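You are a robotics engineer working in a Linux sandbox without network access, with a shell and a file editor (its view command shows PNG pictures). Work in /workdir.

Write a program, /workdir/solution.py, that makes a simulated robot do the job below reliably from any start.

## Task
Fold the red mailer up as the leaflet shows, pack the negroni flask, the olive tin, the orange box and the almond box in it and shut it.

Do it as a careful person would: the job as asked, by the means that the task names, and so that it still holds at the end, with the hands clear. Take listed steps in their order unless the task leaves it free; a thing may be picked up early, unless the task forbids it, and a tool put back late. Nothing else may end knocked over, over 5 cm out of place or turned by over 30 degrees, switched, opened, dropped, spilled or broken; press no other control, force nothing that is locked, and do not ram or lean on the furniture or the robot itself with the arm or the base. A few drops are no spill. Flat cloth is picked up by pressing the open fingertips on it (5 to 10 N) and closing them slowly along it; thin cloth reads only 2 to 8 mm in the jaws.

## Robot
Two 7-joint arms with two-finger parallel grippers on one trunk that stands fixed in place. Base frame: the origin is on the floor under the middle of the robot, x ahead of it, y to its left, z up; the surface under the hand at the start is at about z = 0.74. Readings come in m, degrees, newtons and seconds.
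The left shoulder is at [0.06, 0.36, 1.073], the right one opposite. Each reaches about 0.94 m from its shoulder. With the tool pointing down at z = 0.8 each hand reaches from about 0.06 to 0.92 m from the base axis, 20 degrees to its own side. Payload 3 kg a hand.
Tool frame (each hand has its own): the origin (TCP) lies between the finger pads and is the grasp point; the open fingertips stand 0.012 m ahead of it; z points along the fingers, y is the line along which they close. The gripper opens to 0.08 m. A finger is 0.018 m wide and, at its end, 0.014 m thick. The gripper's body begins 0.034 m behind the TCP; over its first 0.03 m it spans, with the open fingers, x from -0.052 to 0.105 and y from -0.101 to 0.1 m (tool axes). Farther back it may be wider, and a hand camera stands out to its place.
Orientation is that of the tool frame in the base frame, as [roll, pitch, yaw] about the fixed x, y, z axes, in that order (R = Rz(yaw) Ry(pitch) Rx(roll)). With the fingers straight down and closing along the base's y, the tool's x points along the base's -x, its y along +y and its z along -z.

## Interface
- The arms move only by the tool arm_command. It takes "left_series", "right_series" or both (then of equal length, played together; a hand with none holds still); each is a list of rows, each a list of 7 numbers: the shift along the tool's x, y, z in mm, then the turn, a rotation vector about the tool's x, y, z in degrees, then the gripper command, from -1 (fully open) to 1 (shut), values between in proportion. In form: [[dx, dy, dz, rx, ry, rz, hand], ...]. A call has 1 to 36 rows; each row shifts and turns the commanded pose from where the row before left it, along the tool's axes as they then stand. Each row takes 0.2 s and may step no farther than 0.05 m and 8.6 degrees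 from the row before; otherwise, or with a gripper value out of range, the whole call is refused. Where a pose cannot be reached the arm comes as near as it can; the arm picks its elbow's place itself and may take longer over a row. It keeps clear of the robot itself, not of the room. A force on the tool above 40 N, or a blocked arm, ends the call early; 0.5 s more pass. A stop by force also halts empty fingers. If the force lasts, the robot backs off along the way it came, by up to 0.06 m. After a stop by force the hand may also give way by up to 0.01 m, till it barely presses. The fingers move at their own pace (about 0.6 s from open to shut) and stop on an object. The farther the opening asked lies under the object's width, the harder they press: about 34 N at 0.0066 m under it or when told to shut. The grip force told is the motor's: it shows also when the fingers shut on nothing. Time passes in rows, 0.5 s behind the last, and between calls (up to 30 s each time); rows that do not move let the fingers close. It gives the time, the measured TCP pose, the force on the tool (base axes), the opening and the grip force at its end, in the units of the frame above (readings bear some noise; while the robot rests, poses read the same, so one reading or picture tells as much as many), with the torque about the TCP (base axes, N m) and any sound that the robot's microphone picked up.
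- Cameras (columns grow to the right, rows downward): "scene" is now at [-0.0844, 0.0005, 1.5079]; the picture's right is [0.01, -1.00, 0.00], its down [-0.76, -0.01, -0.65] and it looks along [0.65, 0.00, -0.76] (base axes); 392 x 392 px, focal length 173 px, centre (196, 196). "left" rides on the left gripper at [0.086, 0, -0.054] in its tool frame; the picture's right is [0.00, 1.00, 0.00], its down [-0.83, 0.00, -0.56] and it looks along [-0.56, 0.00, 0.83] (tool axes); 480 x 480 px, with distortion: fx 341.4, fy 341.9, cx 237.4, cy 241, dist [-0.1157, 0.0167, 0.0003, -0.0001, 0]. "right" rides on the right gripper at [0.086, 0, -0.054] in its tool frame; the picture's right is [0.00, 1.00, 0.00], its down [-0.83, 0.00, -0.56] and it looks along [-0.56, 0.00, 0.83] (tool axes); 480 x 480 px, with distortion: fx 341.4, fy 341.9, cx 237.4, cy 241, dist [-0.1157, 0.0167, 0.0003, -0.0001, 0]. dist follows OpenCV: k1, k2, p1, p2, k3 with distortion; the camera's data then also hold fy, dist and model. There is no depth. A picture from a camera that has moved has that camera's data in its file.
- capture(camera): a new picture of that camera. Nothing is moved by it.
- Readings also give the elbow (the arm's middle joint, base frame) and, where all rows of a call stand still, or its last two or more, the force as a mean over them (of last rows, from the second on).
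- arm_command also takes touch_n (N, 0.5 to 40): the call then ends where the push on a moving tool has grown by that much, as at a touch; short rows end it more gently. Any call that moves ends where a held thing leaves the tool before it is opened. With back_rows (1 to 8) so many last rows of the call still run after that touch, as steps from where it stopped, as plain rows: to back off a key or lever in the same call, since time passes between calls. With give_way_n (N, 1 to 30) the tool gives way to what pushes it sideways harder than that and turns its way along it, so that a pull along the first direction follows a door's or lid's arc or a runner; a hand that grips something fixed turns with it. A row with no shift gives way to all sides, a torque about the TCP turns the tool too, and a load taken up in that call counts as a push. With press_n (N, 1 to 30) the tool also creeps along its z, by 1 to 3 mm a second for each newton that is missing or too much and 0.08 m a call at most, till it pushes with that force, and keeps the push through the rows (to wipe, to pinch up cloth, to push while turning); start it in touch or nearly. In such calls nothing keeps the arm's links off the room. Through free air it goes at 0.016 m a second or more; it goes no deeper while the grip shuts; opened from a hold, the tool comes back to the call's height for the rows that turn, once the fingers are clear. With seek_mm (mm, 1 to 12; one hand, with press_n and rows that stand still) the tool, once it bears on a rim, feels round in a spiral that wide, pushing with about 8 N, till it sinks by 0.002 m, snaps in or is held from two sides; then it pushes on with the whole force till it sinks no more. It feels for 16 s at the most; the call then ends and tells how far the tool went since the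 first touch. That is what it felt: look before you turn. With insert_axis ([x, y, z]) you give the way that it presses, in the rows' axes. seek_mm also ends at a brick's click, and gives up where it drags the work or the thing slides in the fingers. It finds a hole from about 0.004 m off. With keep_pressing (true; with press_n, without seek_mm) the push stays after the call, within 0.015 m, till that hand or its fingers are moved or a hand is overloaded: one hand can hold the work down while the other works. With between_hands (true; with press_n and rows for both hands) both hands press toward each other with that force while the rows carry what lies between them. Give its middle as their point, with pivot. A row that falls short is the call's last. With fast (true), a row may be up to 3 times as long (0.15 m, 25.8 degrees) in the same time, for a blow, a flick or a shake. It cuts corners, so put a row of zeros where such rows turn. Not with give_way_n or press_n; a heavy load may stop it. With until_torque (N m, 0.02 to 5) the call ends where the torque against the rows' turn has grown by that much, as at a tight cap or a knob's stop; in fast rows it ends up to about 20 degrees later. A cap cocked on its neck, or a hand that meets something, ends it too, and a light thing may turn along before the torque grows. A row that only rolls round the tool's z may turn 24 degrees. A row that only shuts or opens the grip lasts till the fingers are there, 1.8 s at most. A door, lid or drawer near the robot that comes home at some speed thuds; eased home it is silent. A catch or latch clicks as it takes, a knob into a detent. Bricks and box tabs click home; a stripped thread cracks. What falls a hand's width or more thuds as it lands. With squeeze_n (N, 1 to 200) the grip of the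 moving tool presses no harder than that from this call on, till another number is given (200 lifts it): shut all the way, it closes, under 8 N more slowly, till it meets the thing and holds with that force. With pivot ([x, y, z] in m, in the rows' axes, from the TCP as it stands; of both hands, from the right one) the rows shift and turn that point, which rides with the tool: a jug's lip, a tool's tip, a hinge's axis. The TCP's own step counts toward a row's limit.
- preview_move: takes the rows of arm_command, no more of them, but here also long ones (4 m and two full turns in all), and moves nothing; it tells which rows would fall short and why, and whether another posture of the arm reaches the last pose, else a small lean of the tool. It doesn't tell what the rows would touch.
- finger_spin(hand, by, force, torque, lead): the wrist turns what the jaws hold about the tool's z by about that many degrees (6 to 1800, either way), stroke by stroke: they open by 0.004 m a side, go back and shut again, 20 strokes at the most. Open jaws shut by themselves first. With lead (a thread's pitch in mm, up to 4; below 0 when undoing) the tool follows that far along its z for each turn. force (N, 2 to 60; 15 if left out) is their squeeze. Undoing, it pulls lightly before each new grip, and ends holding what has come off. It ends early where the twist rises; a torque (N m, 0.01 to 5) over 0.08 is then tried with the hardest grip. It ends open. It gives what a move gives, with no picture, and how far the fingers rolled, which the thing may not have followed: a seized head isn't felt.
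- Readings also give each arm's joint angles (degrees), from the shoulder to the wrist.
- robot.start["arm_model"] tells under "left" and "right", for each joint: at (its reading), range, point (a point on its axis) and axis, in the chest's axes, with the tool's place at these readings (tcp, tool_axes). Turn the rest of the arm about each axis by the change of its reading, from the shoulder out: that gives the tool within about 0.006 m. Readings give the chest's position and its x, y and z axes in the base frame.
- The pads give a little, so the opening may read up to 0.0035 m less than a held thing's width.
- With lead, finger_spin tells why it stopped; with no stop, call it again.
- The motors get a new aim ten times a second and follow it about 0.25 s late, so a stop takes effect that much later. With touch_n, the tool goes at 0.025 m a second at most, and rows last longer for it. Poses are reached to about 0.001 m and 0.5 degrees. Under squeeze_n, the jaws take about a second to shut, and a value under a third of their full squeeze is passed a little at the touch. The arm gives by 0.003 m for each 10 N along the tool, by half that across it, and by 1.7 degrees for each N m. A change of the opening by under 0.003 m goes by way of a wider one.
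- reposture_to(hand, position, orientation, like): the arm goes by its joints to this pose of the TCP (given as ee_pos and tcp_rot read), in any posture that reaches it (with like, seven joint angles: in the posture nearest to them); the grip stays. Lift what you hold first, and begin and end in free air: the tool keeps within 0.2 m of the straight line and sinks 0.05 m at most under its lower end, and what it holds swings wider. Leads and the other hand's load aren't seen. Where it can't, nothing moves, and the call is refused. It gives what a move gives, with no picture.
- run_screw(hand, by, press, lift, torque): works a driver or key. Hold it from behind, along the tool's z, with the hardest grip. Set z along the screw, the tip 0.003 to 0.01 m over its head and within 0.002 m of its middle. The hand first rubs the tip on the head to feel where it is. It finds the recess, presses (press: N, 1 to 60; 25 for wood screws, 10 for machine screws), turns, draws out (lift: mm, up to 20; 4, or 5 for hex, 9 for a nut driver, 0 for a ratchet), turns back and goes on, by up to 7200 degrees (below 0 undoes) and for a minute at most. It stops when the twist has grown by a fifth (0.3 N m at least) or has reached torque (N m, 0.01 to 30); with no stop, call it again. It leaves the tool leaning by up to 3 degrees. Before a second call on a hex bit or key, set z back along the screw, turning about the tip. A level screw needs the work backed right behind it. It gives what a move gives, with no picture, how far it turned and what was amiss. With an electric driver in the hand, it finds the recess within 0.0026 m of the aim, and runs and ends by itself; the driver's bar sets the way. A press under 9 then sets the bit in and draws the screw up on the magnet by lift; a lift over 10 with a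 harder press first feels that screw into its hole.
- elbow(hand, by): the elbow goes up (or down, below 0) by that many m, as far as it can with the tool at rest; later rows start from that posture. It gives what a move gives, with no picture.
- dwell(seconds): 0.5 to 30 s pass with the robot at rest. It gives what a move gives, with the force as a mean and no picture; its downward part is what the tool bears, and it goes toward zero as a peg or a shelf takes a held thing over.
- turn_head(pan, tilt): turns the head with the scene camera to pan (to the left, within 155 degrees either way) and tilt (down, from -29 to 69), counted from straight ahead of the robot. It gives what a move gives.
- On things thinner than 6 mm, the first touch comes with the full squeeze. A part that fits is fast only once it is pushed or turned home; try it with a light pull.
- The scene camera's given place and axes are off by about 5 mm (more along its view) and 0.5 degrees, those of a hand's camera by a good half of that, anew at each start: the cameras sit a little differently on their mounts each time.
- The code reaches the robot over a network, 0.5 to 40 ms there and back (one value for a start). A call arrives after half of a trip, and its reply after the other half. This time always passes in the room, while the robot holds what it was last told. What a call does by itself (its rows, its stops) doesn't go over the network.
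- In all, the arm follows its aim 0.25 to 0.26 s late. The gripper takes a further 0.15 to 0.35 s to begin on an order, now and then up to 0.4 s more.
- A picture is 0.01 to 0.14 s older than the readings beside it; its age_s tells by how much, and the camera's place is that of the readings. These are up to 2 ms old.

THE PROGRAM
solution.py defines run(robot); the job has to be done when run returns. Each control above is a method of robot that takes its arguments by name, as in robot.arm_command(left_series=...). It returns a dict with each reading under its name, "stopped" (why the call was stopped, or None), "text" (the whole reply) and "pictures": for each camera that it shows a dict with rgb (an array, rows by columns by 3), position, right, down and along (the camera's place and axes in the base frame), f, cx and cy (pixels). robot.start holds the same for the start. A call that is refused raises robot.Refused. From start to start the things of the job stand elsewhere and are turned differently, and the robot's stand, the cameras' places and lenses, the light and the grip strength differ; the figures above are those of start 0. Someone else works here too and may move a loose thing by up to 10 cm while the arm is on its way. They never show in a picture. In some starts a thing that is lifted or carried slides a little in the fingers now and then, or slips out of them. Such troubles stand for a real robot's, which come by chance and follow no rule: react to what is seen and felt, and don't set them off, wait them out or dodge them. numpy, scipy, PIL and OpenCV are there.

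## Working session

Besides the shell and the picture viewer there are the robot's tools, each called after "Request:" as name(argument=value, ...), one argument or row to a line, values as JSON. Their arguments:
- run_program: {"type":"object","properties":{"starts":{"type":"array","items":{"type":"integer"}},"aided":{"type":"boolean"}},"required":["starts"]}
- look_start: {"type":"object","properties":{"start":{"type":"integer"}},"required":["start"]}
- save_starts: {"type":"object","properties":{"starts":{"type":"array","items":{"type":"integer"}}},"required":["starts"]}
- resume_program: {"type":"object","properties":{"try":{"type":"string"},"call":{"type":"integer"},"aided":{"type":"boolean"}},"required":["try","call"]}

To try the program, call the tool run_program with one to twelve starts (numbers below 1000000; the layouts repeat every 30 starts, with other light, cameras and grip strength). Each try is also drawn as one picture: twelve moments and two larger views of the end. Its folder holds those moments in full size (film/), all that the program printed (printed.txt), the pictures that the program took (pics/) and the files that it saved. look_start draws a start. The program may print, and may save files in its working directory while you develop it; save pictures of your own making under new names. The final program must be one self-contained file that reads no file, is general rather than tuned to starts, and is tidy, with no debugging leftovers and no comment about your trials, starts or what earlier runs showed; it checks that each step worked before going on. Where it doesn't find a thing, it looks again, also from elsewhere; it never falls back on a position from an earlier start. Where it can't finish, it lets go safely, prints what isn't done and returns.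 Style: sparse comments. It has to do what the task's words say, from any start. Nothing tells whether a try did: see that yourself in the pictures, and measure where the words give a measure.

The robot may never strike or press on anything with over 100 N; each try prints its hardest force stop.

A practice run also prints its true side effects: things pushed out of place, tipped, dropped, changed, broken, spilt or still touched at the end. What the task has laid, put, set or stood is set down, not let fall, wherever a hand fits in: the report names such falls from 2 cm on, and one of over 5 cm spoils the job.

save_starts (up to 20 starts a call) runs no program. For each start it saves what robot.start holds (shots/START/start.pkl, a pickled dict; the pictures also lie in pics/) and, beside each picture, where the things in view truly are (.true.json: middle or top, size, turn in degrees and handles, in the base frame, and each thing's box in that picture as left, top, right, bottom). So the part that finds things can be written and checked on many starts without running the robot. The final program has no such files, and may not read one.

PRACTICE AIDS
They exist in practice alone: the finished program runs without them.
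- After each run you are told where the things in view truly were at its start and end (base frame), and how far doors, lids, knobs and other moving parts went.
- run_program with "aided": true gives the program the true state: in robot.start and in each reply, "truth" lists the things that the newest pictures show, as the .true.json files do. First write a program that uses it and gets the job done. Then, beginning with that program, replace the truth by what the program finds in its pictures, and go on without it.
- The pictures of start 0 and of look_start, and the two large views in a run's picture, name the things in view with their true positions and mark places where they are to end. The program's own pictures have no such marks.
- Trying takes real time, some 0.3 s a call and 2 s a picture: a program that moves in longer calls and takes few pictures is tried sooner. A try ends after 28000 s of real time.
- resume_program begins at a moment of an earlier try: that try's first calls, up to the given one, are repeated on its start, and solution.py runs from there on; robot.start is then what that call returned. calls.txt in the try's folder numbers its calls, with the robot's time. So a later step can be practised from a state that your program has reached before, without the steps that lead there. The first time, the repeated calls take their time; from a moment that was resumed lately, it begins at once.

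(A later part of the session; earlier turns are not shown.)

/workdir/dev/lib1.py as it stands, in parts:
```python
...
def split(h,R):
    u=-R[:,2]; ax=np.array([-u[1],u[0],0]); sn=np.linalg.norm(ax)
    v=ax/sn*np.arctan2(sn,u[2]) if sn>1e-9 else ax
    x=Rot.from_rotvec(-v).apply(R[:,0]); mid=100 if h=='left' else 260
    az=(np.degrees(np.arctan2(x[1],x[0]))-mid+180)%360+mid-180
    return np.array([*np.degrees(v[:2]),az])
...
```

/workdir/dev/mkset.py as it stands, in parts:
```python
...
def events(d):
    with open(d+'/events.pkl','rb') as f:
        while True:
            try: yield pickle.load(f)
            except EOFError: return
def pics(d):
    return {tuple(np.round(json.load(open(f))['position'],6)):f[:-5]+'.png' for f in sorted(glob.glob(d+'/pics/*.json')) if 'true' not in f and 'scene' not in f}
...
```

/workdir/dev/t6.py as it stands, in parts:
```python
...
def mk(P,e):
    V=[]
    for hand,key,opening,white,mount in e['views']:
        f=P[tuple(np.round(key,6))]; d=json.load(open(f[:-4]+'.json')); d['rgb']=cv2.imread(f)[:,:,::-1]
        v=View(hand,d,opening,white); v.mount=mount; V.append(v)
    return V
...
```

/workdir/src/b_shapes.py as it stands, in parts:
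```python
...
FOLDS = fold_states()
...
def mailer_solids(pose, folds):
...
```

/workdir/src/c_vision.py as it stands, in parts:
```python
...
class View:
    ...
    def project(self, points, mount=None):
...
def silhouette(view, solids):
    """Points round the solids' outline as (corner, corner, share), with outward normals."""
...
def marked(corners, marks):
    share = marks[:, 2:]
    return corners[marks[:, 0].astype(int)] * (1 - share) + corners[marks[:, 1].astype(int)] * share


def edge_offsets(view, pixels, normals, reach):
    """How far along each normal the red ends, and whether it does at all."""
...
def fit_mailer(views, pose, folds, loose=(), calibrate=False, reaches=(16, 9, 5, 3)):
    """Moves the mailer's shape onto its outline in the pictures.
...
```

```bash
cd /workdir && sed -n 420,1000p src/e_job.py
```

```text
        self.arms.go(hand, at(*(place + lift * UP)))

    def fold_front(self):
        """The wall's end stands out over the table's edge, where a finger gets under it."""
        arms = self.arms
        arms.frame = self.mailer
        x = to_local(self.edge, to_room(self.mailer, (0, -125, 0)))[0] + 31

        def push(angle, radius=50):
            crease = np.interp(angle, [15, 70], [x, 70]), -59
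            return behind_flap(crease, 270, angle, radius, np.interp(angle, [60, 120], [18, 22]))

        arms.move(left=[at(x, -140, 60, tool(270, 18), 0)], right=[at(-10, 40, 60, tool(90, 33), 80)])
        self.hold_flat("right", -12, 15, 90, 33, 80, 18)
        arms.go("left", at(x, -138, 0), push(-18, 68), push(-18, 56), step=15)
        arms.go("left", *[push(a, np.interp(a, [-18, 40], [56, 50])) for a in arc(-18, 120, 7)])
        arms.go("left", *map(push, arc(120, 160, 4)))
        arms.wait(2)
        arms.go("left", *map(push, arc(160, 70, 9)))
        self.ease_off("right")
        arms.move(left=[at(x, -110, 100, None, 36), at(x, -110, 135)],
                  right=[at(-40, 100, 90, None, 0), at(-60, 200, 190, tool(90))])
        arms.reposture("left", at(-25, -62, 150, tool(180)))
        self.locate(self.look(), "front")

    def pinch_front(self, hand, x, z, lean):
        """Takes the front wall as it leans and sets it upright."""
        arms, grip = self.arms, (np.array([x, -59, z]), tool(mirrored(SIDE[hand], 0), lean))
        front = min(self.folds["front"], 90)
        place = turned(grip, (0, -59, 1.5), rx(90 - front))[0]
        R = rx(np.clip(90 - front, 8, 14)) @ grip[1]
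        arms.go(hand, (place - 55 * R[:, 2], R, 40), *PAUSE)
        arms.go(hand, at(*place), step=20)
        arms.go(hand, jaws(0), squeeze_n=200)
        arms.go(hand, at(*grip[0], grip[1]), step=3, turn=3)
        self.check_pinch(hand)
        self.folds["front"] = 90

    def check_pinch(self, hand):
        if not 1.2 < self.arms.opening(hand) < 4.5:
            raise Failed("the front wall isn't between the fingers")

    def unpinch(self, hand):
        arms = self.arms
        arms.go(hand, jaws(55))
        place, R = arms.aim(hand)
        arms.go(hand, at(*(place - [0, 8, 0])), at(*(place - [0, 8, 0] - 60 * R[:, 2])))

    def carry(self, hand, goal):
        """Slides the pinched mailer to the goal pose."""
        arms, grip = self.arms, self.arms.aim(hand)
        shift, turn = to_local(self.mailer, (*goal[:2], 0)), wrap(goal[2] - self.mailer[2])
        n = int(1.4 * max(abs(turn) / 5, np.linalg.norm(shift) / 25)) + 3
        shares = (1 - np.cos(np.linspace(0, np.pi, n + 1)[1:])) / 2
        arms.shift(hand, 0, 0, 2)
        try:
            arms.go(hand, *[turned(grip, (0, 0, 0), rz(turn * t), shift * t + 2 * UP) for t in shares], carrying=True)
        finally:
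            place, R = arms.aims[hand][:2]
            yaw = np.degrees(np.arctan2(*(R @ grip[1].T)[1::-1, 0]))
            arms.frame = self.mailer = np.array([*(place - rz(yaw) @ grip[0])[:2], yaw])
        self.check_pinch(hand)
        arms.shift(hand, 0, 0, -2)

    def get_under_tuck(self):
        """Tilting the blank lifts the lid's far edge, so that the other hand gets under it."""
        arms = self.arms
        self.pinch_front("left", -25, 27, 0)
        arms.go("right", at(-60, 240, 160, tool(90), 0))
        self.carry("left", (max(to_room(self.edge, (47, 150, 0))[0], 425), 150, 180))
        grip, under = arms.aim("left"), under_tuck(20, 24)

        def tilted(angle, y, z):
            return turned(grip, (0, -59, 0), rx(angle), (0, y, z))

        arms.move(left=[tilted(0, 0, 30), tilted(43, -8, 115)],
                  right=[at(*(under[0] + [0, 50, 40]), *under[1:]), at(*(under[0] + [0, 50, 0]))])
        arms.wait(0.7)
        self.check_pinch("left")
        arms.go("right", under)
        arms.go("left", tilted(36, -10, 75), tilted(15, -8, 40), tilted(0, -1, 1), step=20, turn=4)
        self.unpinch("left")

    def fold_back(self):
        arms, start = self.arms, self.folds.get("back", 0)

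        def push_tuck(angle):
            """The finger slips outward meanwhile: pushed inward, the lid's crease would buckle."""
            return behind_flap((-40, 50), 90, angle, 203 + angle / 8, np.interp(angle, [35, 70], [55, 77]))

        def push_wall(angle):
            return behind_flap((-30, 50), 90, angle, np.interp(angle, [69, 90, 112], [125, 86, 53]),
                               np.interp(angle, [69, 125, 140], [77, 23, 18]))

        if start < 22:
            self.get_under_tuck()
        else:
            place, R, _ = under_tuck(20, 24)
            arms.go("right", at(*(place + [0, 50, 170]), R, 0), at(*(place + [0, 50, 0])), at(*place))
        arms.go("left", at(-151, -22, 90, tool(180, 32), 30))
        self.hold_flat("left", -151, -22, 180, 32, 30, 20)
        arms.go("right", *[under_tuck(a, 26 - a / 8) for a in arc(20, 35, 3)])
        arms.go("right", *map(push_tuck, arc(35, 75, 3)))
        arms.go("right", push_tuck(69), push_wall(69), step=15)
        arms.go("right", *map(push_wall, arc(69, 142, 4)))

        # The holding hand makes way for the lid's wing.
        self.ease_off("left", 15)
        self.hold_flat("left", -195, -22, 200, 20, 30, 12)
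        arms.go("right", *PAUSE * 8, press_n=24)
        arms.go("right", *map(push_wall, arc(150, 69, 7)))
        self.ease_off("left")
        arms.move(left=[at(-190, -60, 110), at(-110, -90, 150, rx(12) @ tool(180), 40)],
                  right=[at(-40, 200, 290, tool(90, -12))])
        self.folds["front"] = 84
        self.locate(self.look(), "back", "front")

    # -------- the side walls

    def viewpoint(self, hand):
        m = SIDE[hand]
        return at(m * 135, -100, 215, tool(mirrored(m, -20), 4), 0)

    def take_hold(self, hand):
        """That hand pinches the front wall and bears down, with the mailer at the work place."""
        arms, other = self.arms, OTHER[hand]
        if hand == "left":
            self.pinch_front(hand, -65, 27, 20)
            arms.go(other, at(*to_local(self.mailer, (430, -270, 240))))
            self.carry(hand, (np.clip(WORK_X, self.edge[0] + 100, self.edge[0] + 250), -10, -90))
        else:
            arms.go(hand, at(100, -50, 100, tool(0, 20), 40))
            self.pinch_front(hand, 60, 30, 20)
        arms.shift(hand, 0, 0, -4, step=2)
        arms.go(other, at(SIDE[other] * 260, -120, 215, tool(mirrored(SIDE[other], -50))), self.viewpoint(other))
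        self.locate(self.look(other), None, "back")

    def fold_ears(self, hand):
        arms, m = self.arms, SIDE[hand]

        def reach(x, y, opening):
            return from_side(m, x, y, 27, 61, opening)

        arms.go(hand, from_side(m, 230, 0, 90, 61, 80))
        for end, astride, y, x in ((-1, -52, -4, 108), (1, 50, 12, 114)):
            arms.go(hand, reach(175, astride, 80), reach(135, astride, 80), step=30)
            arms.go(hand, reach(135, y + 24 * end, 70), reach(132, y + 10 * end, 44), reach(122, y, 26),
                    reach(x, y, 26), *PAUSE, step=8)
            arms.go(hand, reach(165, y, 30))
        arms.go(hand, reach(165, 4, 70), *PAUSE, reach(134, 4, 70))
        arms.go(hand, reach(122, 3, 56), reach(108, 2, 40), reach(90, 2, 40), step=6)
        arms.go(hand, reach(70, 2, 54), *PAUSE, *PAUSE, step=5)
        arms.go(hand, reach(165, 0, 40), from_side(m, 230, 0, 90, 61, 0), self.viewpoint(hand))
        self.locate(self.look(hand), hand + " ears", "back")
        if min(self.folds[hand + " front ear"], self.folds[hand + " back ear"]) < FOLDS[hand + " ears"][0]:
            raise Failed(f"the {hand} ears don't stay in")

    def raise_side(self, hand):
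        """The holding hand tips the mailer, so that this one gets under the side flap."""
        arms, m, other = self.arms, SIDE[hand], OTHER[hand]
        place, R = arms.aim(other)
        grip = place + 4 * UP, R

        def front_at(angle, z):
            return turned(grip, (0, -59, 1.5), rx(90 - angle), z * UP)

        def push(angle):
            return behind_side(m, angle, 0, 40, np.interp(angle, [60, 90], [52, 40]),
                               np.interp(angle, [35, 75], [180, 270]))

        tipped = turned(grip, (place[0], -59, 0), ry(-5 * m) @ rx(8), 20 * UP)
        arms.go(hand, from_side(m, 250, 0, 90, 52, 0))
        arms.move(**{hand: [from_side(m, 250, 0, 30, 52, 0), from_side(m, 245, 0, 14, 52, 0)],
                     other: [front_at(90, 0), tipped]}, step=20, turn=4)
        self.check_pinch(other)
        arms.go(hand, from_side(m, 205, 0, 14, 52, 0), step=20)
        arms.go(other, front_at(84, 0), front_at(84, -4), step=8, turn=3)
        arms.go(hand, *map(push, arc(8, 60, 6)))
        arms.go(other, front_at(90, -4), turn=2)
        arms.go(hand, *map(push, arc(60, 90, 6)))

    def roll_inner_wall(self, hand):
        """Pushed close to them, the first of the two creases at the top gives way alone."""
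        arms, m = self.arms, SIDE[hand]
        arms.go(hand, *[behind_side(m, 90, angle, np.interp(angle, [0, 25], [36, 20]),
                                    np.interp(angle, [0, 30, 90], [40, 32, -3]), 270) for angle in arc(0, 89, 5)])
        arms.go(hand, at(90 * m, -5, 61), *PAUSE, astride_side(m, 65, 64, 0, 54), *PAUSE, step=5)

    def close_side(self, hand):
        arms, m, other = self.arms, SIDE[hand], OTHER[hand]

        def nip(*pose):
            return astride_side(m, *pose)

        def at_wing(x, y, z):
            return from_side(-m, x, y, z, 58, 0)

        arms.go(hand, nip(54, 61, 12, 54), nip(53, 52, 10, 50), step=6)

        # The other hand sets the back wall upright, so that the inner wall clears its ear.
        arms.shift(other, 0, 0, 4, step=4)
        arms.go(other, jaws(40), *PAUSE)
        place, R = arms.aim(other)
        arms.go(other, at(*(place - 60 * R[:, 2])), at(-220 * m, -50, 130, tool(270, 30, mirrored(m, 180)), 0),
                at_wing(190, 60, 125), at_wing(175, 135, 125), at_wing(122, 135, 125))
        arms.go(other, at_wing(122, 100, 128), at_wing(122, 75, 128), step=9)
        arms.go(hand, nip(58, 39, 5, 44), nip(68, 29, 0, 33), nip(76, 21, 0, 25), step=4)
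        arms.go(other, at_wing(122, 82, 128), *PAUSE, step=5)
        seated = self.squeeze_side(hand)
        arms.go(other, at_wing(122, 110, 128), at_wing(200, 110, 128), step=15)
        seated = seated or self.seat_tabs(hand)
        arms.go(hand, at(95 * m, -5, 22), step=4)
        arms.go(hand, jaws(40), *PAUSE, squeeze_n=200)
        arms.go(hand, at(95 * m, -5, 85))
        if not seated:
            raise Failed("the tabs don't click into their slots")

    def squeeze_side(self, hand):
        """Closes the double wall, with a fresh grip where it sticks. Tells if the tabs clicked."""
        arms, x = self.arms, 95 * SIDE[hand]
        for _ in range(5):
            arms.go(hand, at(x, -5, 22, None, 0), *PAUSE * 3, step=2, squeeze_n=200)
            if arms.clicked() or arms.opening(hand) < 10.5:
                break
            arms.go(hand, jaws(arms.opening(hand) + 2), *PAUSE, at(x, -5, 20), step=2)
        return arms.clicked()

    def seat_tabs(self, hand):
        """Presses the double wall down till its tabs click into the base."""
        arms, x = self.arms, 95 * SIDE[hand]
        for squeeze, z in ((12, 8), (5, 6), (12, 6), (5, 4)):
            for way in (PAUSE * 2, [at(x, -5, 13), *PAUSE], [at(x, -5, z), *PAUSE]):
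                arms.go(hand, *way, step=2, squeeze_n=squeeze)
                if arms.clicked():
                    return True
            arms.go(hand, at(x, -5, 19), step=4)
            arms.go(hand, at(x, -5, 22, None, 15), *PAUSE, step=1.5)
            if self.squeeze_side(hand):
                return True
        return False

    def fold_side(self, hand):
        m = SIDE[hand]
        outer, top, inner = (self.folds.get(f"{hand} {name}", 0) for name in ("outer", "top", "inner"))
        self.take_hold(OTHER[hand])
        if outer < 20:
            self.fold_ears(hand)
        if top + inner < 70:
            self.raise_side(hand)
            self.roll_inner_wall(hand)
        else:
            self.arms.go(hand, astride_side(m, 72, 110, 12, 80))
            self.arms.go(hand, astride_side(m, 72, 62, 12, 80), astride_side(m, 58, 62, 12, 66), step=6)
        self.close_side(hand)
        self.folds.update(FOLDS[hand + " outer"][1][-1], front=88, back=87)
        self.look_at_box(None, "front", "back")

    def look_at_box(self, fold, *loose):
        arms = self.arms
        arms.frame = self.mailer
        for hand in HANDS:
            if arms.aim(hand)[0][1] > 0:
                arms.go(hand, at(SIDE[hand] * 220, -20, 160))
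        arms.move(**{hand: [self.viewpoint(hand)] for hand in HANDS})
        self.locate(self.look(), fold, *loose)

    # -------- packing

    def pack_one(self, name, x, below):
        """Returns whether the thing is then seen in the mailer."""
        arms = self.arms
        hand = self.pick(name)
        m, rest = SIDE[hand], max(17, CARD + below + 7)
        arms.frame = self.mailer
        beside = at(m * 250, 0, 36, tool(270, 4))
        if (self.bring(hand, name, beside, step=30)
                and self.bring(hand, name, at(m * 150, 2, 82), at(x, 4, 82), step=35)):
            arms.go(hand, at(x, 4, rest), step=5, touch_n=3, carrying=True)
            if self.holds(hand, name) and arms.place(hand)[2] > rest + 14:
                if self.bring(hand, name, at(x, 4, 95), at(m * 250, 0, 95), beside, step=25):
                    self.set_down(hand, 8, 70)
            else:
                arms.go(hand, jaws(THINGS[name][1] + 4), *PAUSE, *PAUSE)
                arms.go(hand, at(x, 0, 90), step=20)
        self.rise(hand, 90)
        arms.go(hand, at(x, -25, 150, tool(270), 50))
        packed = seen_packed(self.look(hand)[0], self.mailer, name)
        arms.go(hand, at(m * 250, -40, 130))
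        if not packed:
            self.search_things([name])
        return packed

    def pack(self):
        self.arms.frame = self.mailer
        for hand, m in SIDE.items():
            self.arms.go(hand, at(m * 260, -40, 170, tool(270)))
        for name, x, below in PACKING:
            if name in self.things and not any(self.pack_one(name, x, below) for _ in range(4)):
                raise Failed(f"the {name} won't go in")
            self.things.pop(name, None)
        self.look_at_box(None, "back")

    # -------- the lid

    def fold_tuck(self):
        """Leaves the flap springy: pressing on the front wall, it is what keeps the lid shut."""
        arms = self.arms

        def at_wing(x, opening, z=130):
            return from_side(-1, x, 57.5, z, 75, opening)

        def bend(angle, above=0):
            out, y = lid_flap_grip(angle, 52)
            return at(-62, y, 173 + out + above, tool(0, 8), 52)

        arms.go("left", at(-220, -20, 160), at_wing(220, 40))
        arms.move(left=[at_wing(110, 40)], right=[at(150, 0, 255, tool(0), 52), bend(-20, 45), bend(-20)])
        arms.go("left", at_wing(110, 12), jaws(0), *PAUSE, at_wing(110, 0, 126.5))
        arms.go("right", *map(bend, arc(-20, 112, 6.5)))
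        arms.go("right", *map(bend, arc(112, 40, 12)), bend(40, 45), at(200, -20, 250))
        arms.go("left", at_wing(110, 40), *PAUSE, at_wing(220, 40))
        self.look_at_box("tuck", "back")

    def fold_wing(self, hand):
        """The other hand holds the mailer down by its contents meanwhile."""
        arms, m, other = self.arms, SIDE[hand], OTHER[hand]

        def reach(x, y, opening=54):
            return from_side(m, x, y, 116, 70, opening)

        def bend(angle):
            out, y = lid_flap_grip(angle, 54)
            return reach(90 + out, y)

        arms.move(**{other: [at(-200 * m, -70, 150, tool(270, 25), 0), at(-34 * m, -45, 110), at(-34 * m, -15, 56)],
                     hand: [at(220 * m, -20, 160), reach(220, 30), reach(190, 124)]})
        arms.go(other, at(-34 * m, -15, 38), step=3, touch_n=4)
        arms.bear_down(other, 14, 5)
        arms.go(hand, reach(128, 124), reach(127, 118))
        arms.go(hand, *map(bend, arc(-27, 95, 7)))
        arms.go(hand, reach(56, 56), step=5)
        arms.go(hand, reach(56, 56, 30), *PAUSE, jaws(0), *PAUSE, *PAUSE)
        doubled = arms.opening(hand) > 4.5
        arms.go(hand, reach(56, 56, 70), *PAUSE, reach(130, 56, 70), reach(220, 30, 70))
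        self.ease_off(other, 12)
        arms.go(other, at(-34 * m, -45, 110), at(-200 * m, -70, 150))
        if not doubled:
            raise Failed(f"the lid's {hand} wing didn't fold")
        self.folds[hand + " wing"] = 93
        self.look_at_box(None, "back")

    def shut(self):
        arms, start = self.arms, np.clip(self.folds.get("lid", 0), 0, 70)
        place, R, opening = astride_tuck(start)
        arms.move(left=[at(-160, -30, 235, R, opening), at(*(place + 55 * UP))],
                  right=[at(220, -20, 160), from_side(1, 220, 30, 90, 65, 0), from_side(1, 170, 90, 50, 65, 0),
                         from_side(1, 85, 90, 45, 65, 0)])
        arms.move(left=[at(*(place + 45 * UP))], right=[at(85, 77, 45)], step=6)
        arms.go("left", at(*place), step=5)
        arms.go("left", *map(astride_tuck, arc(start, 78, 2.5)))
        arms.go("left", jaws(80), *PAUSE)
        arms.shift("left", 0, 0, -12, step=2)
        arms.bear_down("left", 14, 16)
        home = arms.place("left")[2] < 56.5
        self.ease_off("left", 75)
        arms.go("right", at(85, 90, 45), at(220, 90, 60))
        arms.go("left", at(-135, -65, 150))
        if not home:
            raise Failed("the lid won't go down")
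        self.folds["back"] = 90
        self.look_at_box("lid")


def run(robot):
    job = Job(robot)
    steps = job.steps()
    for i, (_, action, fold) in enumerate(steps):
        try:
            job.carry_out(action, fold)
        except (Failed, robot.Refused) as error:
            print(f"Stopped, since {error}. Not done: {'; '.join(step[0] for step in steps[i:])}.")
            return
    print("The mailer is folded, packed and shut.")
```

```bash
cd /workdir && cp -r src src_092pre && SCENE=0 dev/b && ls runs | tail -5; ls; ls start0; tail -3 solution.py
```

```text
091_start140
091_start141
091_start142
091_start143
091_start144
dev
pics
runs
shots
solution.py
src
src_076
src_083
src_091
src_092pre
start0
pics
            _log('== FAILED',e); print('FAILED',name,e); robot.capture(camera='scene'); job.look(); return
    _save(job,LAST+1); _log('== DONE call',_H['n'],f"real {time.time()-_H['t0']:.0f}s robot {job.arms.state['clock']:.0f}s")
LAST=99; SCENE=0; RESUME=None
```

Request:
run_program(
  starts=[145,146],
  aided=true,
)

```text
start 145: the program ran to its end; ended at 640 s after 339 calls; force stops 0; side effects: none; picture: runs/092_start145/film.png
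truly, at the start (base frame, m): red mailer middle [0.582, -0.057, 0.741], turned -54.0 degrees; negroni flask middle [0.596, 0.5, 0.749], turned -44.0 degrees; red mailer inside top [0.586, -0.055, 0.743], turned -54.0 degrees; olive tin middle [0.789, 0.296, 0.749], turned 109.0 degrees; orange box middle [0.715, -0.324, 0.749], turned 3.0 degrees; almond box middle [0.572, -0.295, 0.75], turned -90.0 degrees; red mailer right front ear middle [0.584, -0.206, 0.741], turned to -0.0 degrees (shut 90.0, open 0.0); red mailer front wall middle [0.511, -0.109, 0.741], turned to 0.0 degrees (shut 90.0, open 0.0); red mailer right outer wall middle [0.658, -0.16, 0.741], turned to -0.0 degrees (shut 90.0, open 0.0); red mailer right wall top middle [0.678, -0.186, 0.741], turned to 0.0 degrees (shut 90.0, open 0.0); red mailer right inner wall middle [0.697, -0.212, 0.741], turned to 0.0 degrees (shut 90.0, open 0.0); red mailer left inner wall middle [0.468, 0.098, 0.741], turned to 0.0 degrees (shut 90.0, open 0.0); red mailer right back ear middle [0.724, -0.103, 0.741], turned to 0.0 degrees (shut 90.0, open 0.0); red mailer left back ear middle [0.581, 0.092, 0.741], turned to 0.0 degrees (shut 90.0, open 0.0); red mailer left lid wing middle [0.66, 0.135, 0.741], turned to 0.0 degrees (shut 90.0, open 0.0); red mailer left front ear middle [0.44, -0.011, 0.741], turned to -0.0 degrees (shut 90.0, open 0.0)
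truly, at the end (base frame, m): red mailer middle [0.599, -0.018, 0.741], turned -90.0 degrees; negroni flask middle [0.596, 0.5, 0.749], turned -44.0 degrees; red mailer inside top [0.603, -0.018, 0.743], turned -90.0 degrees; olive tin middle [0.5, 0.455, 0.749], turned -178.0 degrees; orange box middle [0.535, -0.455, 0.749], turned 0.0 degrees; almond box middle [0.654, -0.453, 0.75], turned 180.0 degrees; red mailer tuck flap middle [0.661, -0.018, 0.941], turned to 0.6 degrees (shut 90.0, open 0.0); red mailer right lid wing middle [0.659, -0.127, 0.859], turned to 0.2 degrees (shut 90.0, open 0.0); red mailer lid middle [0.66, -0.018, 0.858], turned to 0.1 degrees (shut 90.0, open 0.0); red mailer right wall top middle [0.599, -0.113, 0.801], turned to 80.2 degrees (shut 90.0, open 0.0); red mailer left lid wing middle [0.662, 0.09, 0.859], turned to -4.2 degrees (shut 90.0, open 0.0); red mailer right inner wall middle [0.599, -0.11, 0.773], turned to 99.0 degrees (shut 90.0, open 0.0); red mailer right outer wall middle [0.599, -0.117, 0.771], turned to 89.6 degrees (shut 90.0, open 0.0); red mailer front wall middle [0.54, -0.018, 0.771], turned to 89.5 degrees (shut 90.0, open 0.0); red mailer left front ear middle [0.566, 0.079, 0.77], turned to 84.8 degrees (shut 90.0, open 0.0); red mailer back wall middle [0.659, -0.018, 0.771], turned to 89.1 degrees (shut 90.0, open 0.0)
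truly, parts that move: red mailer right front ear turns from 90 (shut) to 0 (open) degrees: -0 at the start, -60.5 to 149.2 on the way, 89.5 at the end; red mailer front wall turns from 90 (shut) to 0 (open) degrees: 0 at the start, 0 to 156 on the way, 89.5 at the end; red mailer right outer wall turns from 90 (shut) to 0 (open) degrees: -0 at the start, -0.4 to 90.6 on the way, 89.6 at the end; red mailer right wall top turns from 90 (shut) to 0 (open) degrees: 0 at the start, 0 to 81.9 on the way, 80.2 at the end; red mailer right inner wall turns from 90 (shut) to 0 (open) degrees: 0 at the start, 0 to 114 on the way, 99 at the end; red mailer left inner wall turns from 90 (shut) to 0 (open) degrees: 0 at the start, 0 to 0.7 on the way, 0.5 at the end; red mailer right back ear turns from 90 (shut) to 0 (open) degrees: 0 at the start, -29.7 to 141.8 on the way, 89.5 at the end; red mailer left back ear turns from 90 (shut) to 0 (open) degrees: 0 at the start, -29.7 to 154.9 on the way, 87.5 at the end
Looking again, since the right ears don't stay in.
Looking again, since the left ears don't stay in.
Looking again, since the left ears don't stay in.
FAILED fold the left side the left ears don't stay in

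start 146: the program ran to its end; ended at 726 s after 374 calls; force stops 0; side effects: none; picture: runs/092_start146/film.png
truly, at the start (base frame, m): red mailer middle [0.697, -0.198, 0.741], turned 81.0 degrees; negroni flask middle [0.844, 0.192, 0.749], turned -172.0 degrees; red mailer inside top [0.693, -0.197, 0.743], turned 81.0 degrees; olive tin middle [0.609, 0.154, 0.749], turned -106.0 degrees; orange box middle [0.611, -0.526, 0.749], turned 22.0 degrees; almond box middle [0.534, -0.394, 0.75], turned -119.0 degrees; red mailer left lid wing middle [0.505, -0.277, 0.741], turned to 0.0 degrees (shut 90.0, open 0.0); red mailer left back ear middle [0.592, -0.304, 0.741], turned to 0.0 degrees (shut 90.0, open 0.0); red mailer tuck flap middle [0.441, -0.157, 0.741], turned to -0.0 degrees (shut 90.0, open 0.0); red mailer lid middle [0.523, -0.17, 0.741], turned to -0.0 degrees (shut 90.0, open 0.0); red mailer right lid wing middle [0.539, -0.063, 0.741], turned to 0.0 degrees (shut 90.0, open 0.0); red mailer left inner wall middle [0.666, -0.389, 0.741], turned to 0.0 degrees (shut 90.0, open 0.0); red mailer left wall top middle [0.671, -0.357, 0.741], turned to 0.0 degrees (shut 90.0, open 0.0); red mailer right back ear middle [0.63, -0.065, 0.741], turned to 0.0 degrees (shut 90.0, open 0.0); red mailer back wall middle [0.609, -0.184, 0.741], turned to -0.0 degrees (shut 90.0, open 0.0); red mailer left outer wall middle [0.677, -0.324, 0.741], turned to -0.0 degrees (shut 90.0, open 0.0)
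truly, at the end (base frame, m): red mailer middle [0.603, -0.014, 0.741], turned -90.0 degrees; negroni flask middle [0.561, 0.454, 0.749], turned -179.0 degrees; red mailer inside top [0.607, -0.014, 0.743], turned -90.0 degrees; olive tin middle [0.688, 0.454, 0.749], turned 0.0 degrees; orange box middle [0.611, -0.526, 0.749], turned 22.0 degrees; almond box middle [0.785, -0.455, 0.75], turned 179.0 degrees; red mailer tuck flap middle [0.669, -0.014, 0.941], turned to 0.6 degrees (shut 90.0, open 0.0); red mailer right lid wing middle [0.666, -0.123, 0.859], turned to 0.1 degrees (shut 90.0, open 0.0); red mailer lid middle [0.666, -0.014, 0.858], turned to 0.1 degrees (shut 90.0, open 0.0); red mailer right wall top middle [0.603, -0.109, 0.801], turned to 78.7 degrees (shut 90.0, open 0.0); red mailer left lid wing middle [0.666, 0.095, 0.859], turned to 1.2 degrees (shut 90.0, open 0.0); red mailer right inner wall middle [0.603, -0.105, 0.773], turned to 100.5 degrees (shut 90.0, open 0.0); red mailer right outer wall middle [0.603, -0.112, 0.771], turned to 89.6 degrees (shut 90.0, open 0.0); red mailer front wall middle [0.544, -0.014, 0.771], turned to 89.6 degrees (shut 90.0, open 0.0); red mailer right back ear middle [0.637, -0.109, 0.771], turned to 89.5 degrees (shut 90.0, open 0.0); red mailer left front ear middle [0.57, 0.082, 0.77], turned to 86.8 degrees (shut 90.0, open 0.0)
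truly, parts that move: red mailer left lid wing turns from 90 (shut) to 0 (open) degrees: 0 at the start, -9.4 to 1.7 on the way, 1.2 at the end; red mailer left back ear turns from 90 (shut) to 0 (open) degrees: 0 at the start, -30.3 to 151.2 on the way, 87.2 at the end; red mailer tuck flap turns from 90 (shut) to 0 (open) degrees: -0 at the start, -0 to 3.5 on the way, 0.6 at the end; red mailer lid turns from 90 (shut) to 0 (open) degrees: -0 at the start, -2 to 12.8 on the way, 0.1 at the end; red mailer right lid wing turns from 90 (shut) to 0 (open) degrees: 0 at the start, 0 to 0.1 on the way, 0.1 at the end; red mailer left inner wall turns from 90 (shut) to 0 (open) degrees: 0 at the start, 0 to 0.7 on the way, 0.5 at the end; red mailer left wall top turns from 90 (shut) to 0 (open) degrees: 0 at the start, -0.1 to 1.6 on the way, 0.6 at the end; red mailer right back ear turns from 90 (shut) to 0 (open) degrees: 0 at the start, -30.3 to 140.2 on the way, 89.5 at the end
Looking again, since the right ears don't stay in.
Looking again, since the right ears don't stay in.
Looking again, since the left ears don't stay in.
Looking again, since the left ears don't stay in.
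FAILED fold the left side the left ears don't stay in
```

```bash
cd /workdir && for r in runs/092*; do echo $r; grep -E "LOC|==" $r/trace.txt; done; cat dev/t6.py dev/t7.py
```

```text
runs/092_start145
== STEP 0 find the mailer and the things call 0 real 0s robot 0s
== STEP 1 clear room for folding call 9 real 21s robot 8s
== STEP 2 bring the blank to the table's edge call 48 real 92s robot 70s
== STEP 3 fold the front wall call 97 real 229s robot 149s
 LOC 112 front [65, 67, 83] n=2 err[-0.3 -1.8]+0.1 f=89 lfe=-29 rfe=-32
== STEP 4 fold the back wall call 112 real 272s robot 178s
 LOC 148 back [37, 69, 81] n=2 err[-1. -0.7]-0.4 f=89 b=84 lbe=-7 rbe=-10
== STEP 5 fold the right side call 148 real 382s robot 239s
 LOC 159 None [85] n=2 err[-0.7 -0.1]+0.4 b=80
 LOC 171 right ears [86, 95, 85, 95] n=2 err[-0.3 -0.8]+0.3 b=76 rfe=-1 rbe=81
== LET GO Failed("the right ears don't stay in")
 LOC 185 right outer [89, 92, 91, 95, 93, 68, 75] n=2 err[-1. -0.7]+0.1 b=74 f=89 rfe=79 rbe=79 ro=-2 rt=-1 ri=-1
 LOC 196 None [91] n=2 err[-0.5 -0.5]-0.1 b=77
 LOC 208 right ears [84, 94, 82, 94] n=2 err[-1.3 -0.9]-0.0 b=75 rfe=80 rbe=81
 LOC 242 None [90] n=2 err[-0.4 -0.1]-0.0 f=89 b=91
== STEP 6 fold the left side call 242 real 674s robot 439s
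 LOC 250 None [79] n=2 err[-1.4 -1. ]-0.2 b=91
 LOC 262 left ears [81, 91, 80, 90] n=2 err[-0.6 -1.2]-0.1 b=90 lfe=-1 lbe=81
== LET GO Failed("the left ears don't stay in")
 LOC 276 left outer [88, 90, 91, 92, 82, 64, 71] n=2 err[-2.2 -0.6]+0.1 b=91 f=93 lfe=80 lbe=80 lo=-2 lt=-1 li=-1
 LOC 284 None [87] n=2 err[-1.2 -1.6]+0.4 b=90
 LOC 296 left ears [80, 88, 79, 87] n=2 err[-0.9 -1.2]+0.3 b=90 lfe=-3 lbe=81
== LET GO Failed("the left ears don't stay in")
 LOC 310 left outer [87, 89, 89, 91, 74, 65, 70] n=2 err[-1.6 -1. ]+0.2 b=90 f=93 lfe=80 lbe=79 lo=-2 lt=-2 li=-2
 LOC 318 None [88] n=2 err[-1. -0.4]+0.5 b=90
 LOC 330 left ears [81, 87, 79, 87] n=2 err[-1.3 -1. ]+0.4 b=90 lfe=-2 lbe=81
== LET GO Failed("the left ears don't stay in")
== FAILED the left ears don't stay in
runs/092_start146
== STEP 0 find the mailer and the things call 0 real 0s robot 0s
== STEP 1 clear room for folding call 9 real 21s robot 8s
== STEP 2 bring the blank to the table's edge call 57 real 109s robot 86s
== STEP 3 fold the front wall call 90 real 214s robot 146s
 LOC 108 front [74, 75, 94] n=2 err[0.5 -1.2]+0.1 f=88 lfe=-32 rfe=-33
== STEP 4 fold the back wall call 108 real 268s robot 178s
 LOC 146 back [38, 75, 80] n=2 err[-0.1 -0.4]-0.5 f=91 b=84 lbe=-5 rbe=-12
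== STEP 5 fold the right side call 146 real 381s robot 240s
 LOC 157 None [85] n=2 err[-0.5 -1.4]+0.5 b=81
 LOC 169 right ears [85, 95, 84, 95] n=2 err[-0.7 -1.1]+0.4 b=78 rfe=-1 rbe=81
== LET GO Failed("the right ears don't stay in")
 LOC 183 right outer [88, 89, 90, 90, 73, 60, 68] n=2 err[-0.6 -1. ]-0.2 b=76 f=90 rfe=79 rbe=79 ro=-3 rt=-1 ri=-1
 LOC 194 None [90] n=2 err[-0.6 -1.4]-0.1 b=79
 LOC 206 right ears [80, 91, 79, 91] n=2 err[-1.1 -0.5]-0.0 b=75 rfe=-3 rbe=81
== LET GO Failed("the right ears don't stay in")
 LOC 220 right outer [84, 86, 86, 88, 70, 61, 67] n=2 err[-1. -1.7]-0.2 b=72 f=91 rfe=79 rbe=79 ro=-3 rt=-1 ri=-1
 LOC 231 None [94] n=2 err[0.1 -1.3]+0.1 b=74
 LOC 243 right ears [83, 94, 82, 95] n=2 err[-0.7 -1.6]+0.4 b=74 rfe=80 rbe=81
 LOC 277 None [94] n=2 err[-0.5 -0.1]-0.3 f=91 b=90
== STEP 6 fold the left side call 277 real 787s robot 520s
 LOC 285 None [81] n=2 err[-0.2 -0.8]-0.3 b=90
 LOC 297 left ears [82, 90, 81, 90] n=2 err[-0.7 -0.4]-0.3 b=89 lfe=-1 lbe=81
== LET GO Failed("the left ears don't stay in")
 LOC 311 left outer [92, 94, 96, 97, 80, 68, 76] n=2 err[-1.4 -1.6]-0.5 b=90 f=89 lfe=80 lbe=79 lo=-3 lt=-2 li=-1
 LOC 319 None [85] n=2 err[0.1 0.1]+1.1 b=89
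 LOC 331 left ears [78, 87, 77, 86] n=2 err[-0.8 -0.3]+0.8 b=89 lfe=-3 lbe=81
== LET GO Failed("the left ears don't stay in")
 LOC 345 left outer [92, 94, 96, 98, 78, 68, 77] n=2 err[-2. -1.6]+0.3 b=90 f=89 lfe=80 lbe=79 lo=-3 lt=-2 li=-2
 LOC 353 None [85] n=2 err[-0.8 -0.7]+0.5 b=89
 LOC 365 left ears [78, 87, 76, 86] n=2 err[-0.6 -0.1]+0.5 b=89 lfe=-3 lbe=81
== LET GO Failed("the left ears don't stay in")
== FAILED the left ears don't stay in
exec(open('/workdir/dev/mkset.py').read().split("if __name__=='__main__':\n    out")[0])
NM={'front':'front wall','back':'back wall','lid':'lid','tuck':'tuck flap'}
def mk(P,e):
    V=[]
    for hand,key,opening,white,mount in e['views']:
        f=P[tuple(np.round(key,6))]; d=json.load(open(f[:-4]+'.json')); d['rgb']=cv2.imread(f)[:,:,::-1]
        v=View(hand,d,opening,white); v.mount=mount; V.append(v)
    return V
def cases(pat):
    for d in sorted(sum((glob.glob('/workdir/runs/'+p+'*') for p in pat),[])):
        P=pics(d); last=None; k=0
        for e in events(d):
            if e['kind']=='fit' and e['loose'] and e['n']!=last and 'red mailer' in e['truth']:
                last=e['n']; k+=1; m=e['truth']['red mailer']
                yield d[14:],k,e,mk(P,e),np.array([m['centre'][0]*1000,m['centre'][1]*1000,m['yaw']])
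def err(r,e,tp):
    d=to_local(r[0],[tp[0],tp[1],0]); return [d[0],d[1],wrap(tp[2]-r[0][2])]+[max([abs(r[1][n]-e['truth'][NM[n]]['now']) for n in e['loose'] if NM[n] in e['truth']]+[0]),r[2]]
if __name__=='__main__':
    import time
    R={}; t0=time.time()
    for d,k,e,V,tp in cases(['089','090','091']):
        a=fit_mailer(V,e['pose'],e['folds'],e['loose']); b=fit_mailer(V,a[0],e['folds'],e['loose'])
        c=fit_mailer(V,e['pose'],e['folds'],()); c2=fit_mailer(V,c[0],e['folds'],e['loose'],reaches=(9,5,3))
        R.setdefault(k,[]).append([err(x,e,tp) for x in (a,b,c,c2)])
    for k in R:
        A=np.array(R[k]); print(k,len(A))
        for j in range(4): print('   ',j,'mean',np.round(A[:,j,:3].mean(0),1),'max',np.round(np.abs(A[:,j,:4]).max(0),1),'q',np.round([A[:,j,4].min(),A[:,j,4].mean()],2))
    print(time.time()-t0)
exec(open('/workdir/dev/t6.py').read().split("if __name__=='__main__':\n    import time")[0])
def draw(v,f,pose,folds):
    im=np.ascontiguousarray(np.clip(v.rgb*(200/np.percentile(v.rgb,95)),0,255).astype(np.uint8)[:,:,::-1])
    S=mailer_solids(pose,folds); marks,normals=silhouette(v,S); px=v.project(marked(np.vstack(S),marks)); o,fd=edge_offsets(v,px,normals,3)
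    for p,k,oo in zip(px,fd,o): cv2.circle(im,tuple(np.int32(p+.5)),1,(0,255,0) if k and abs(oo)<2 else (255,0,0),-1)
    return im
ims=[]
for d,k,e,V,tp in cases(['089','090','091']):
    er=err(e['r'],e,tp)
    if k==10: print(d,'lid',round(e['r'][1]['lid']),end='; ')
    if abs(er[1])>3.3 and k<10:
        print(d,k,np.round(er,1),{n:round(e['r'][1][n]) for n in e['loose']},{n:e['truth'][n]['now'] for n in ('lid','tuck flap','back wall','front wall') if n in e['truth']})
        if len(ims)<6: ims.append(np.vstack([draw(v,None,*e['r'][:2]) for v in V]))
cv2.imwrite('/workdir/dev/v.png',np.hstack(ims[:3]))
```

```bash
cd /workdir && cat > dev/t8.py <<'E'
exec(open('/workdir/dev/t6.py').read().split("if __name__=='__main__':\n    import time")[0])
def draw(v,pose=None,folds=None):
    im=np.ascontiguousarray(np.clip(v.rgb*(200/np.percentile(v.rgb,95)),0,255).astype(np.uint8)[:,:,::-1])
    if pose is None: return im
    S=mailer_solids(pose,folds); marks,normals=silhouette(v,S); px=v.project(marked(np.vstack(S),marks)); o,fd=edge_offsets(v,px,normals,3)
    for p,k,oo in zip(px,fd,o): cv2.circle(im,tuple(np.int32(p+.5)),1,(0,255,0) if k and abs(oo)<2 else (255,0,0),-1)
    return im
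def locs(pat):
    for d in sorted(sum((glob.glob('/workdir/runs/'+p+'*') for p in pat),[])):
        P=pics(d)
        for e in events(d):
            if e['kind']=='loc': yield d[14:],e,(lambda e=e,P=P:mk(P,e))
def grid(ims,c):
    ims=ims+[ims[0]*0]*(-len(ims)%c); cv2.imwrite('/workdir/dev/v.png',np.vstack([np.hstack(ims[i:i+c]) for i in range(0,len(ims),c)]))
E
cat > dev/q.py <<'E'
exec(open('/workdir/dev/t8.py').read())
ims=[]
for d,e,V in locs(['092_start145']):
    if e['n'] in (159,171,262): ims+=[draw(v) for v in V()]
grid(ims,3)
E
python3 dev/q.py; sed -n 1,30p dev/mkset.py
```

```text
# collects (picture, white, mount, opening, hidden, true poses) from all recorded runs
exec(open('/workdir/dev/vt.py').read().split("if __name__")[0])
import pickle,os
def events(d):
    with open(d+'/events.pkl','rb') as f:
        while True:
            try: yield pickle.load(f)
            except EOFError: return
def pics(d):
    return {tuple(np.round(json.load(open(f))['position'],6)):f[:-5]+'.png' for f in sorted(glob.glob(d+'/pics/*.json')) if 'true' not in f and 'scene' not in f}
if __name__=='__main__':
    out={}
    for d in sorted(glob.glob('/workdir/runs/067_*')):
        n=int(d.split('start')[1]); T,tp=truth(n); fs=sorted(glob.glob(d+'/pics/*.png'))[3:]; V=loadall(fs)
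        for f,v in zip(fs,V): out[f]=dict(white=v.white,mount=np.zeros(6),opening=0,hidden=mailer_solids(tp,{}),true={k:np.array([*np.array(T[k]['centre'][:2])*1000,T[k]['yaw']]) for k in THINGS if k in T})
    for d in sorted(glob.glob('/workdir/runs/0[789]*')+glob.glob('/workdir/runs/1*')):
        if not os.path.exists(d+'/events.pkl'): continue
        P=pics(d)
        for e in events(d):
            if e['kind']!='find' or not e['truth']: continue
            for hand,key,opening,white,mount in e['views']:
                f=P.get(tuple(np.round(key,6)))
                if f and f not in out: out[f]=dict(white=white,mount=mount,opening=opening,hidden=e['a'][0],true={k:np.array([*np.array(t['centre'][:2])*1000,t['yaw']]) for k,t in e['truth'].items() if k in THINGS and t['centre'][2]<0.7515 and t['tilt']<3})
    pickle.dump(out,open('/workdir/dev/set.pkl','wb')); print(len(out))
```

View /workdir/dev/v.png

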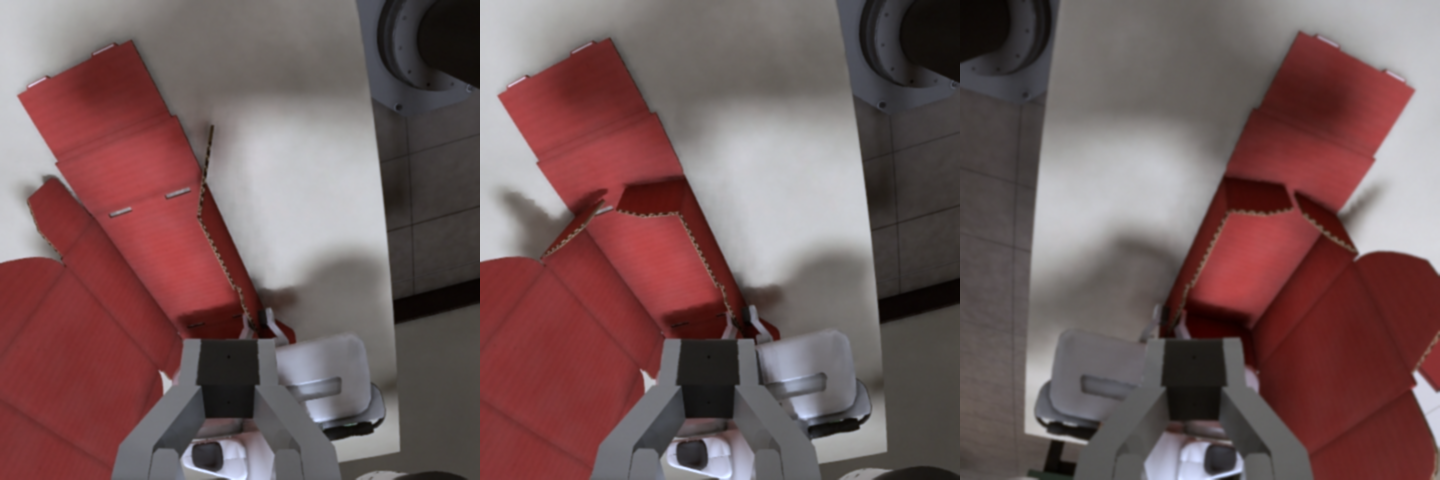

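```bash
cd /workdir && cat > dev/q.py <<'E'
exec(open('/workdir/dev/t8.py').read())
def overlap(views,pose,folds):
    both=either=0
    for v in views:
        cover=np.zeros(v.light.shape,np.uint8)
        for s in mailer_solids(pose,folds): cv2.fillPoly(cover,[cv2.convexHull(np.int32(v.project(s)*16))],1,shift=4)
        red=v.red>0.24
        both+=(v.clear*(cover&red)).sum(); either+=(v.clear*(cover|red)).sum()
    return both/max(either,1)
for d,e,V in locs(['092_start145']):
    if not e['fold']: continue
    V=V(); out=[]
    for st in FOLDS[e['fold']][1]:
        p,f,q=fit_mailer(V,e['pose'],{**e['folds'],**st},(*e['loose'],*st))
        p,f,q=fit_mailer(V,p,{**e['folds'],**st},(*e['loose'],*st))
        out.append(f"{q:.2f}/{overlap(V,p,f):.3f}{[round(f[k]) for k in st]}")
    print(d,e['n'],e['fold'],*out)
E
time python3 dev/q.py
```

```text
092_start145 112 front 0.64/0.855[0, 0, 0] 0.66/0.873[44, 0, 5] 0.83/0.982[89, -29, -32]
092_start145 148 back 0.39/0.604[-10, 10, 0] 0.68/0.943[72, 4, -7] 0.81/0.975[84, -7, -10]
092_start145 171 right ears 0.86/0.939[-1, -10] 0.95/0.980[-1, 81] 0.84/0.938[80, -10] 0.95/0.981[80, 81]
092_start145 185 right outer 0.89/0.833[-1, 18, -2, -1, -1] 0.92/0.839[-1, 79, -2, -1, -1] 0.91/0.838[79, 17, -2, -1, -1] 0.95/0.845[79, 79, -2, -1, -1] 0.92/0.842[79, 79, 3, -3, -1] 0.69/0.757[81, 81, 5, 53, 74] 0.75/0.676[89, 88, 87, 81, 98]
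092_start145 208 right ears 0.84/0.936[-3, -10] 0.94/0.977[-3, 81] 0.82/0.935[80, -10] 0.94/0.976[80, 81]
092_start145 262 left ears 0.81/0.932[-1, -10] 0.91/0.967[-1, 81] 0.80/0.932[80, -10] 0.91/0.967[80, 81]
092_start145 276 left outer 0.88/0.774[-2, 6, -3, -1, -1] 0.90/0.779[-2, 80, -3, 0, 0] 0.91/0.780[80, 6, -2, -1, -1] 0.92/0.785[80, 80, -2, -1, -1] 0.79/0.758[80, 80, 13, -2, -1] 0.64/0.560[82, 82, 55, 45, 65] 0.71/0.549[89, 90, 96, 81, 98]
092_start145 296 left ears 0.80/0.937[-3, -10] 0.88/0.971[-3, 81] 0.79/0.936[80, -10] 0.86/0.970[80, 81]
092_start145 310 left outer 0.87/0.778[0, 7, -2, -1, -2] 0.89/0.783[0, 79, -2, -1, -1] 0.89/0.783[80, 7, -1, -2, -2] 0.91/0.788[80, 79, -2, -2, -2] 0.74/0.669[79, 80, 36, 2, 2] 0.64/0.647[81, 82, 15, 54, 74] 0.71/0.551[89, 90, 95, 81, 98]
092_start145 330 left ears 0.81/0.936[-3, -10] 0.87/0.967[-2, 81] 0.80/0.935[80, -10] 0.87/0.968[80, 81]
real	0m59.185s
user	0m58.803s
sys	0m0.301s
```

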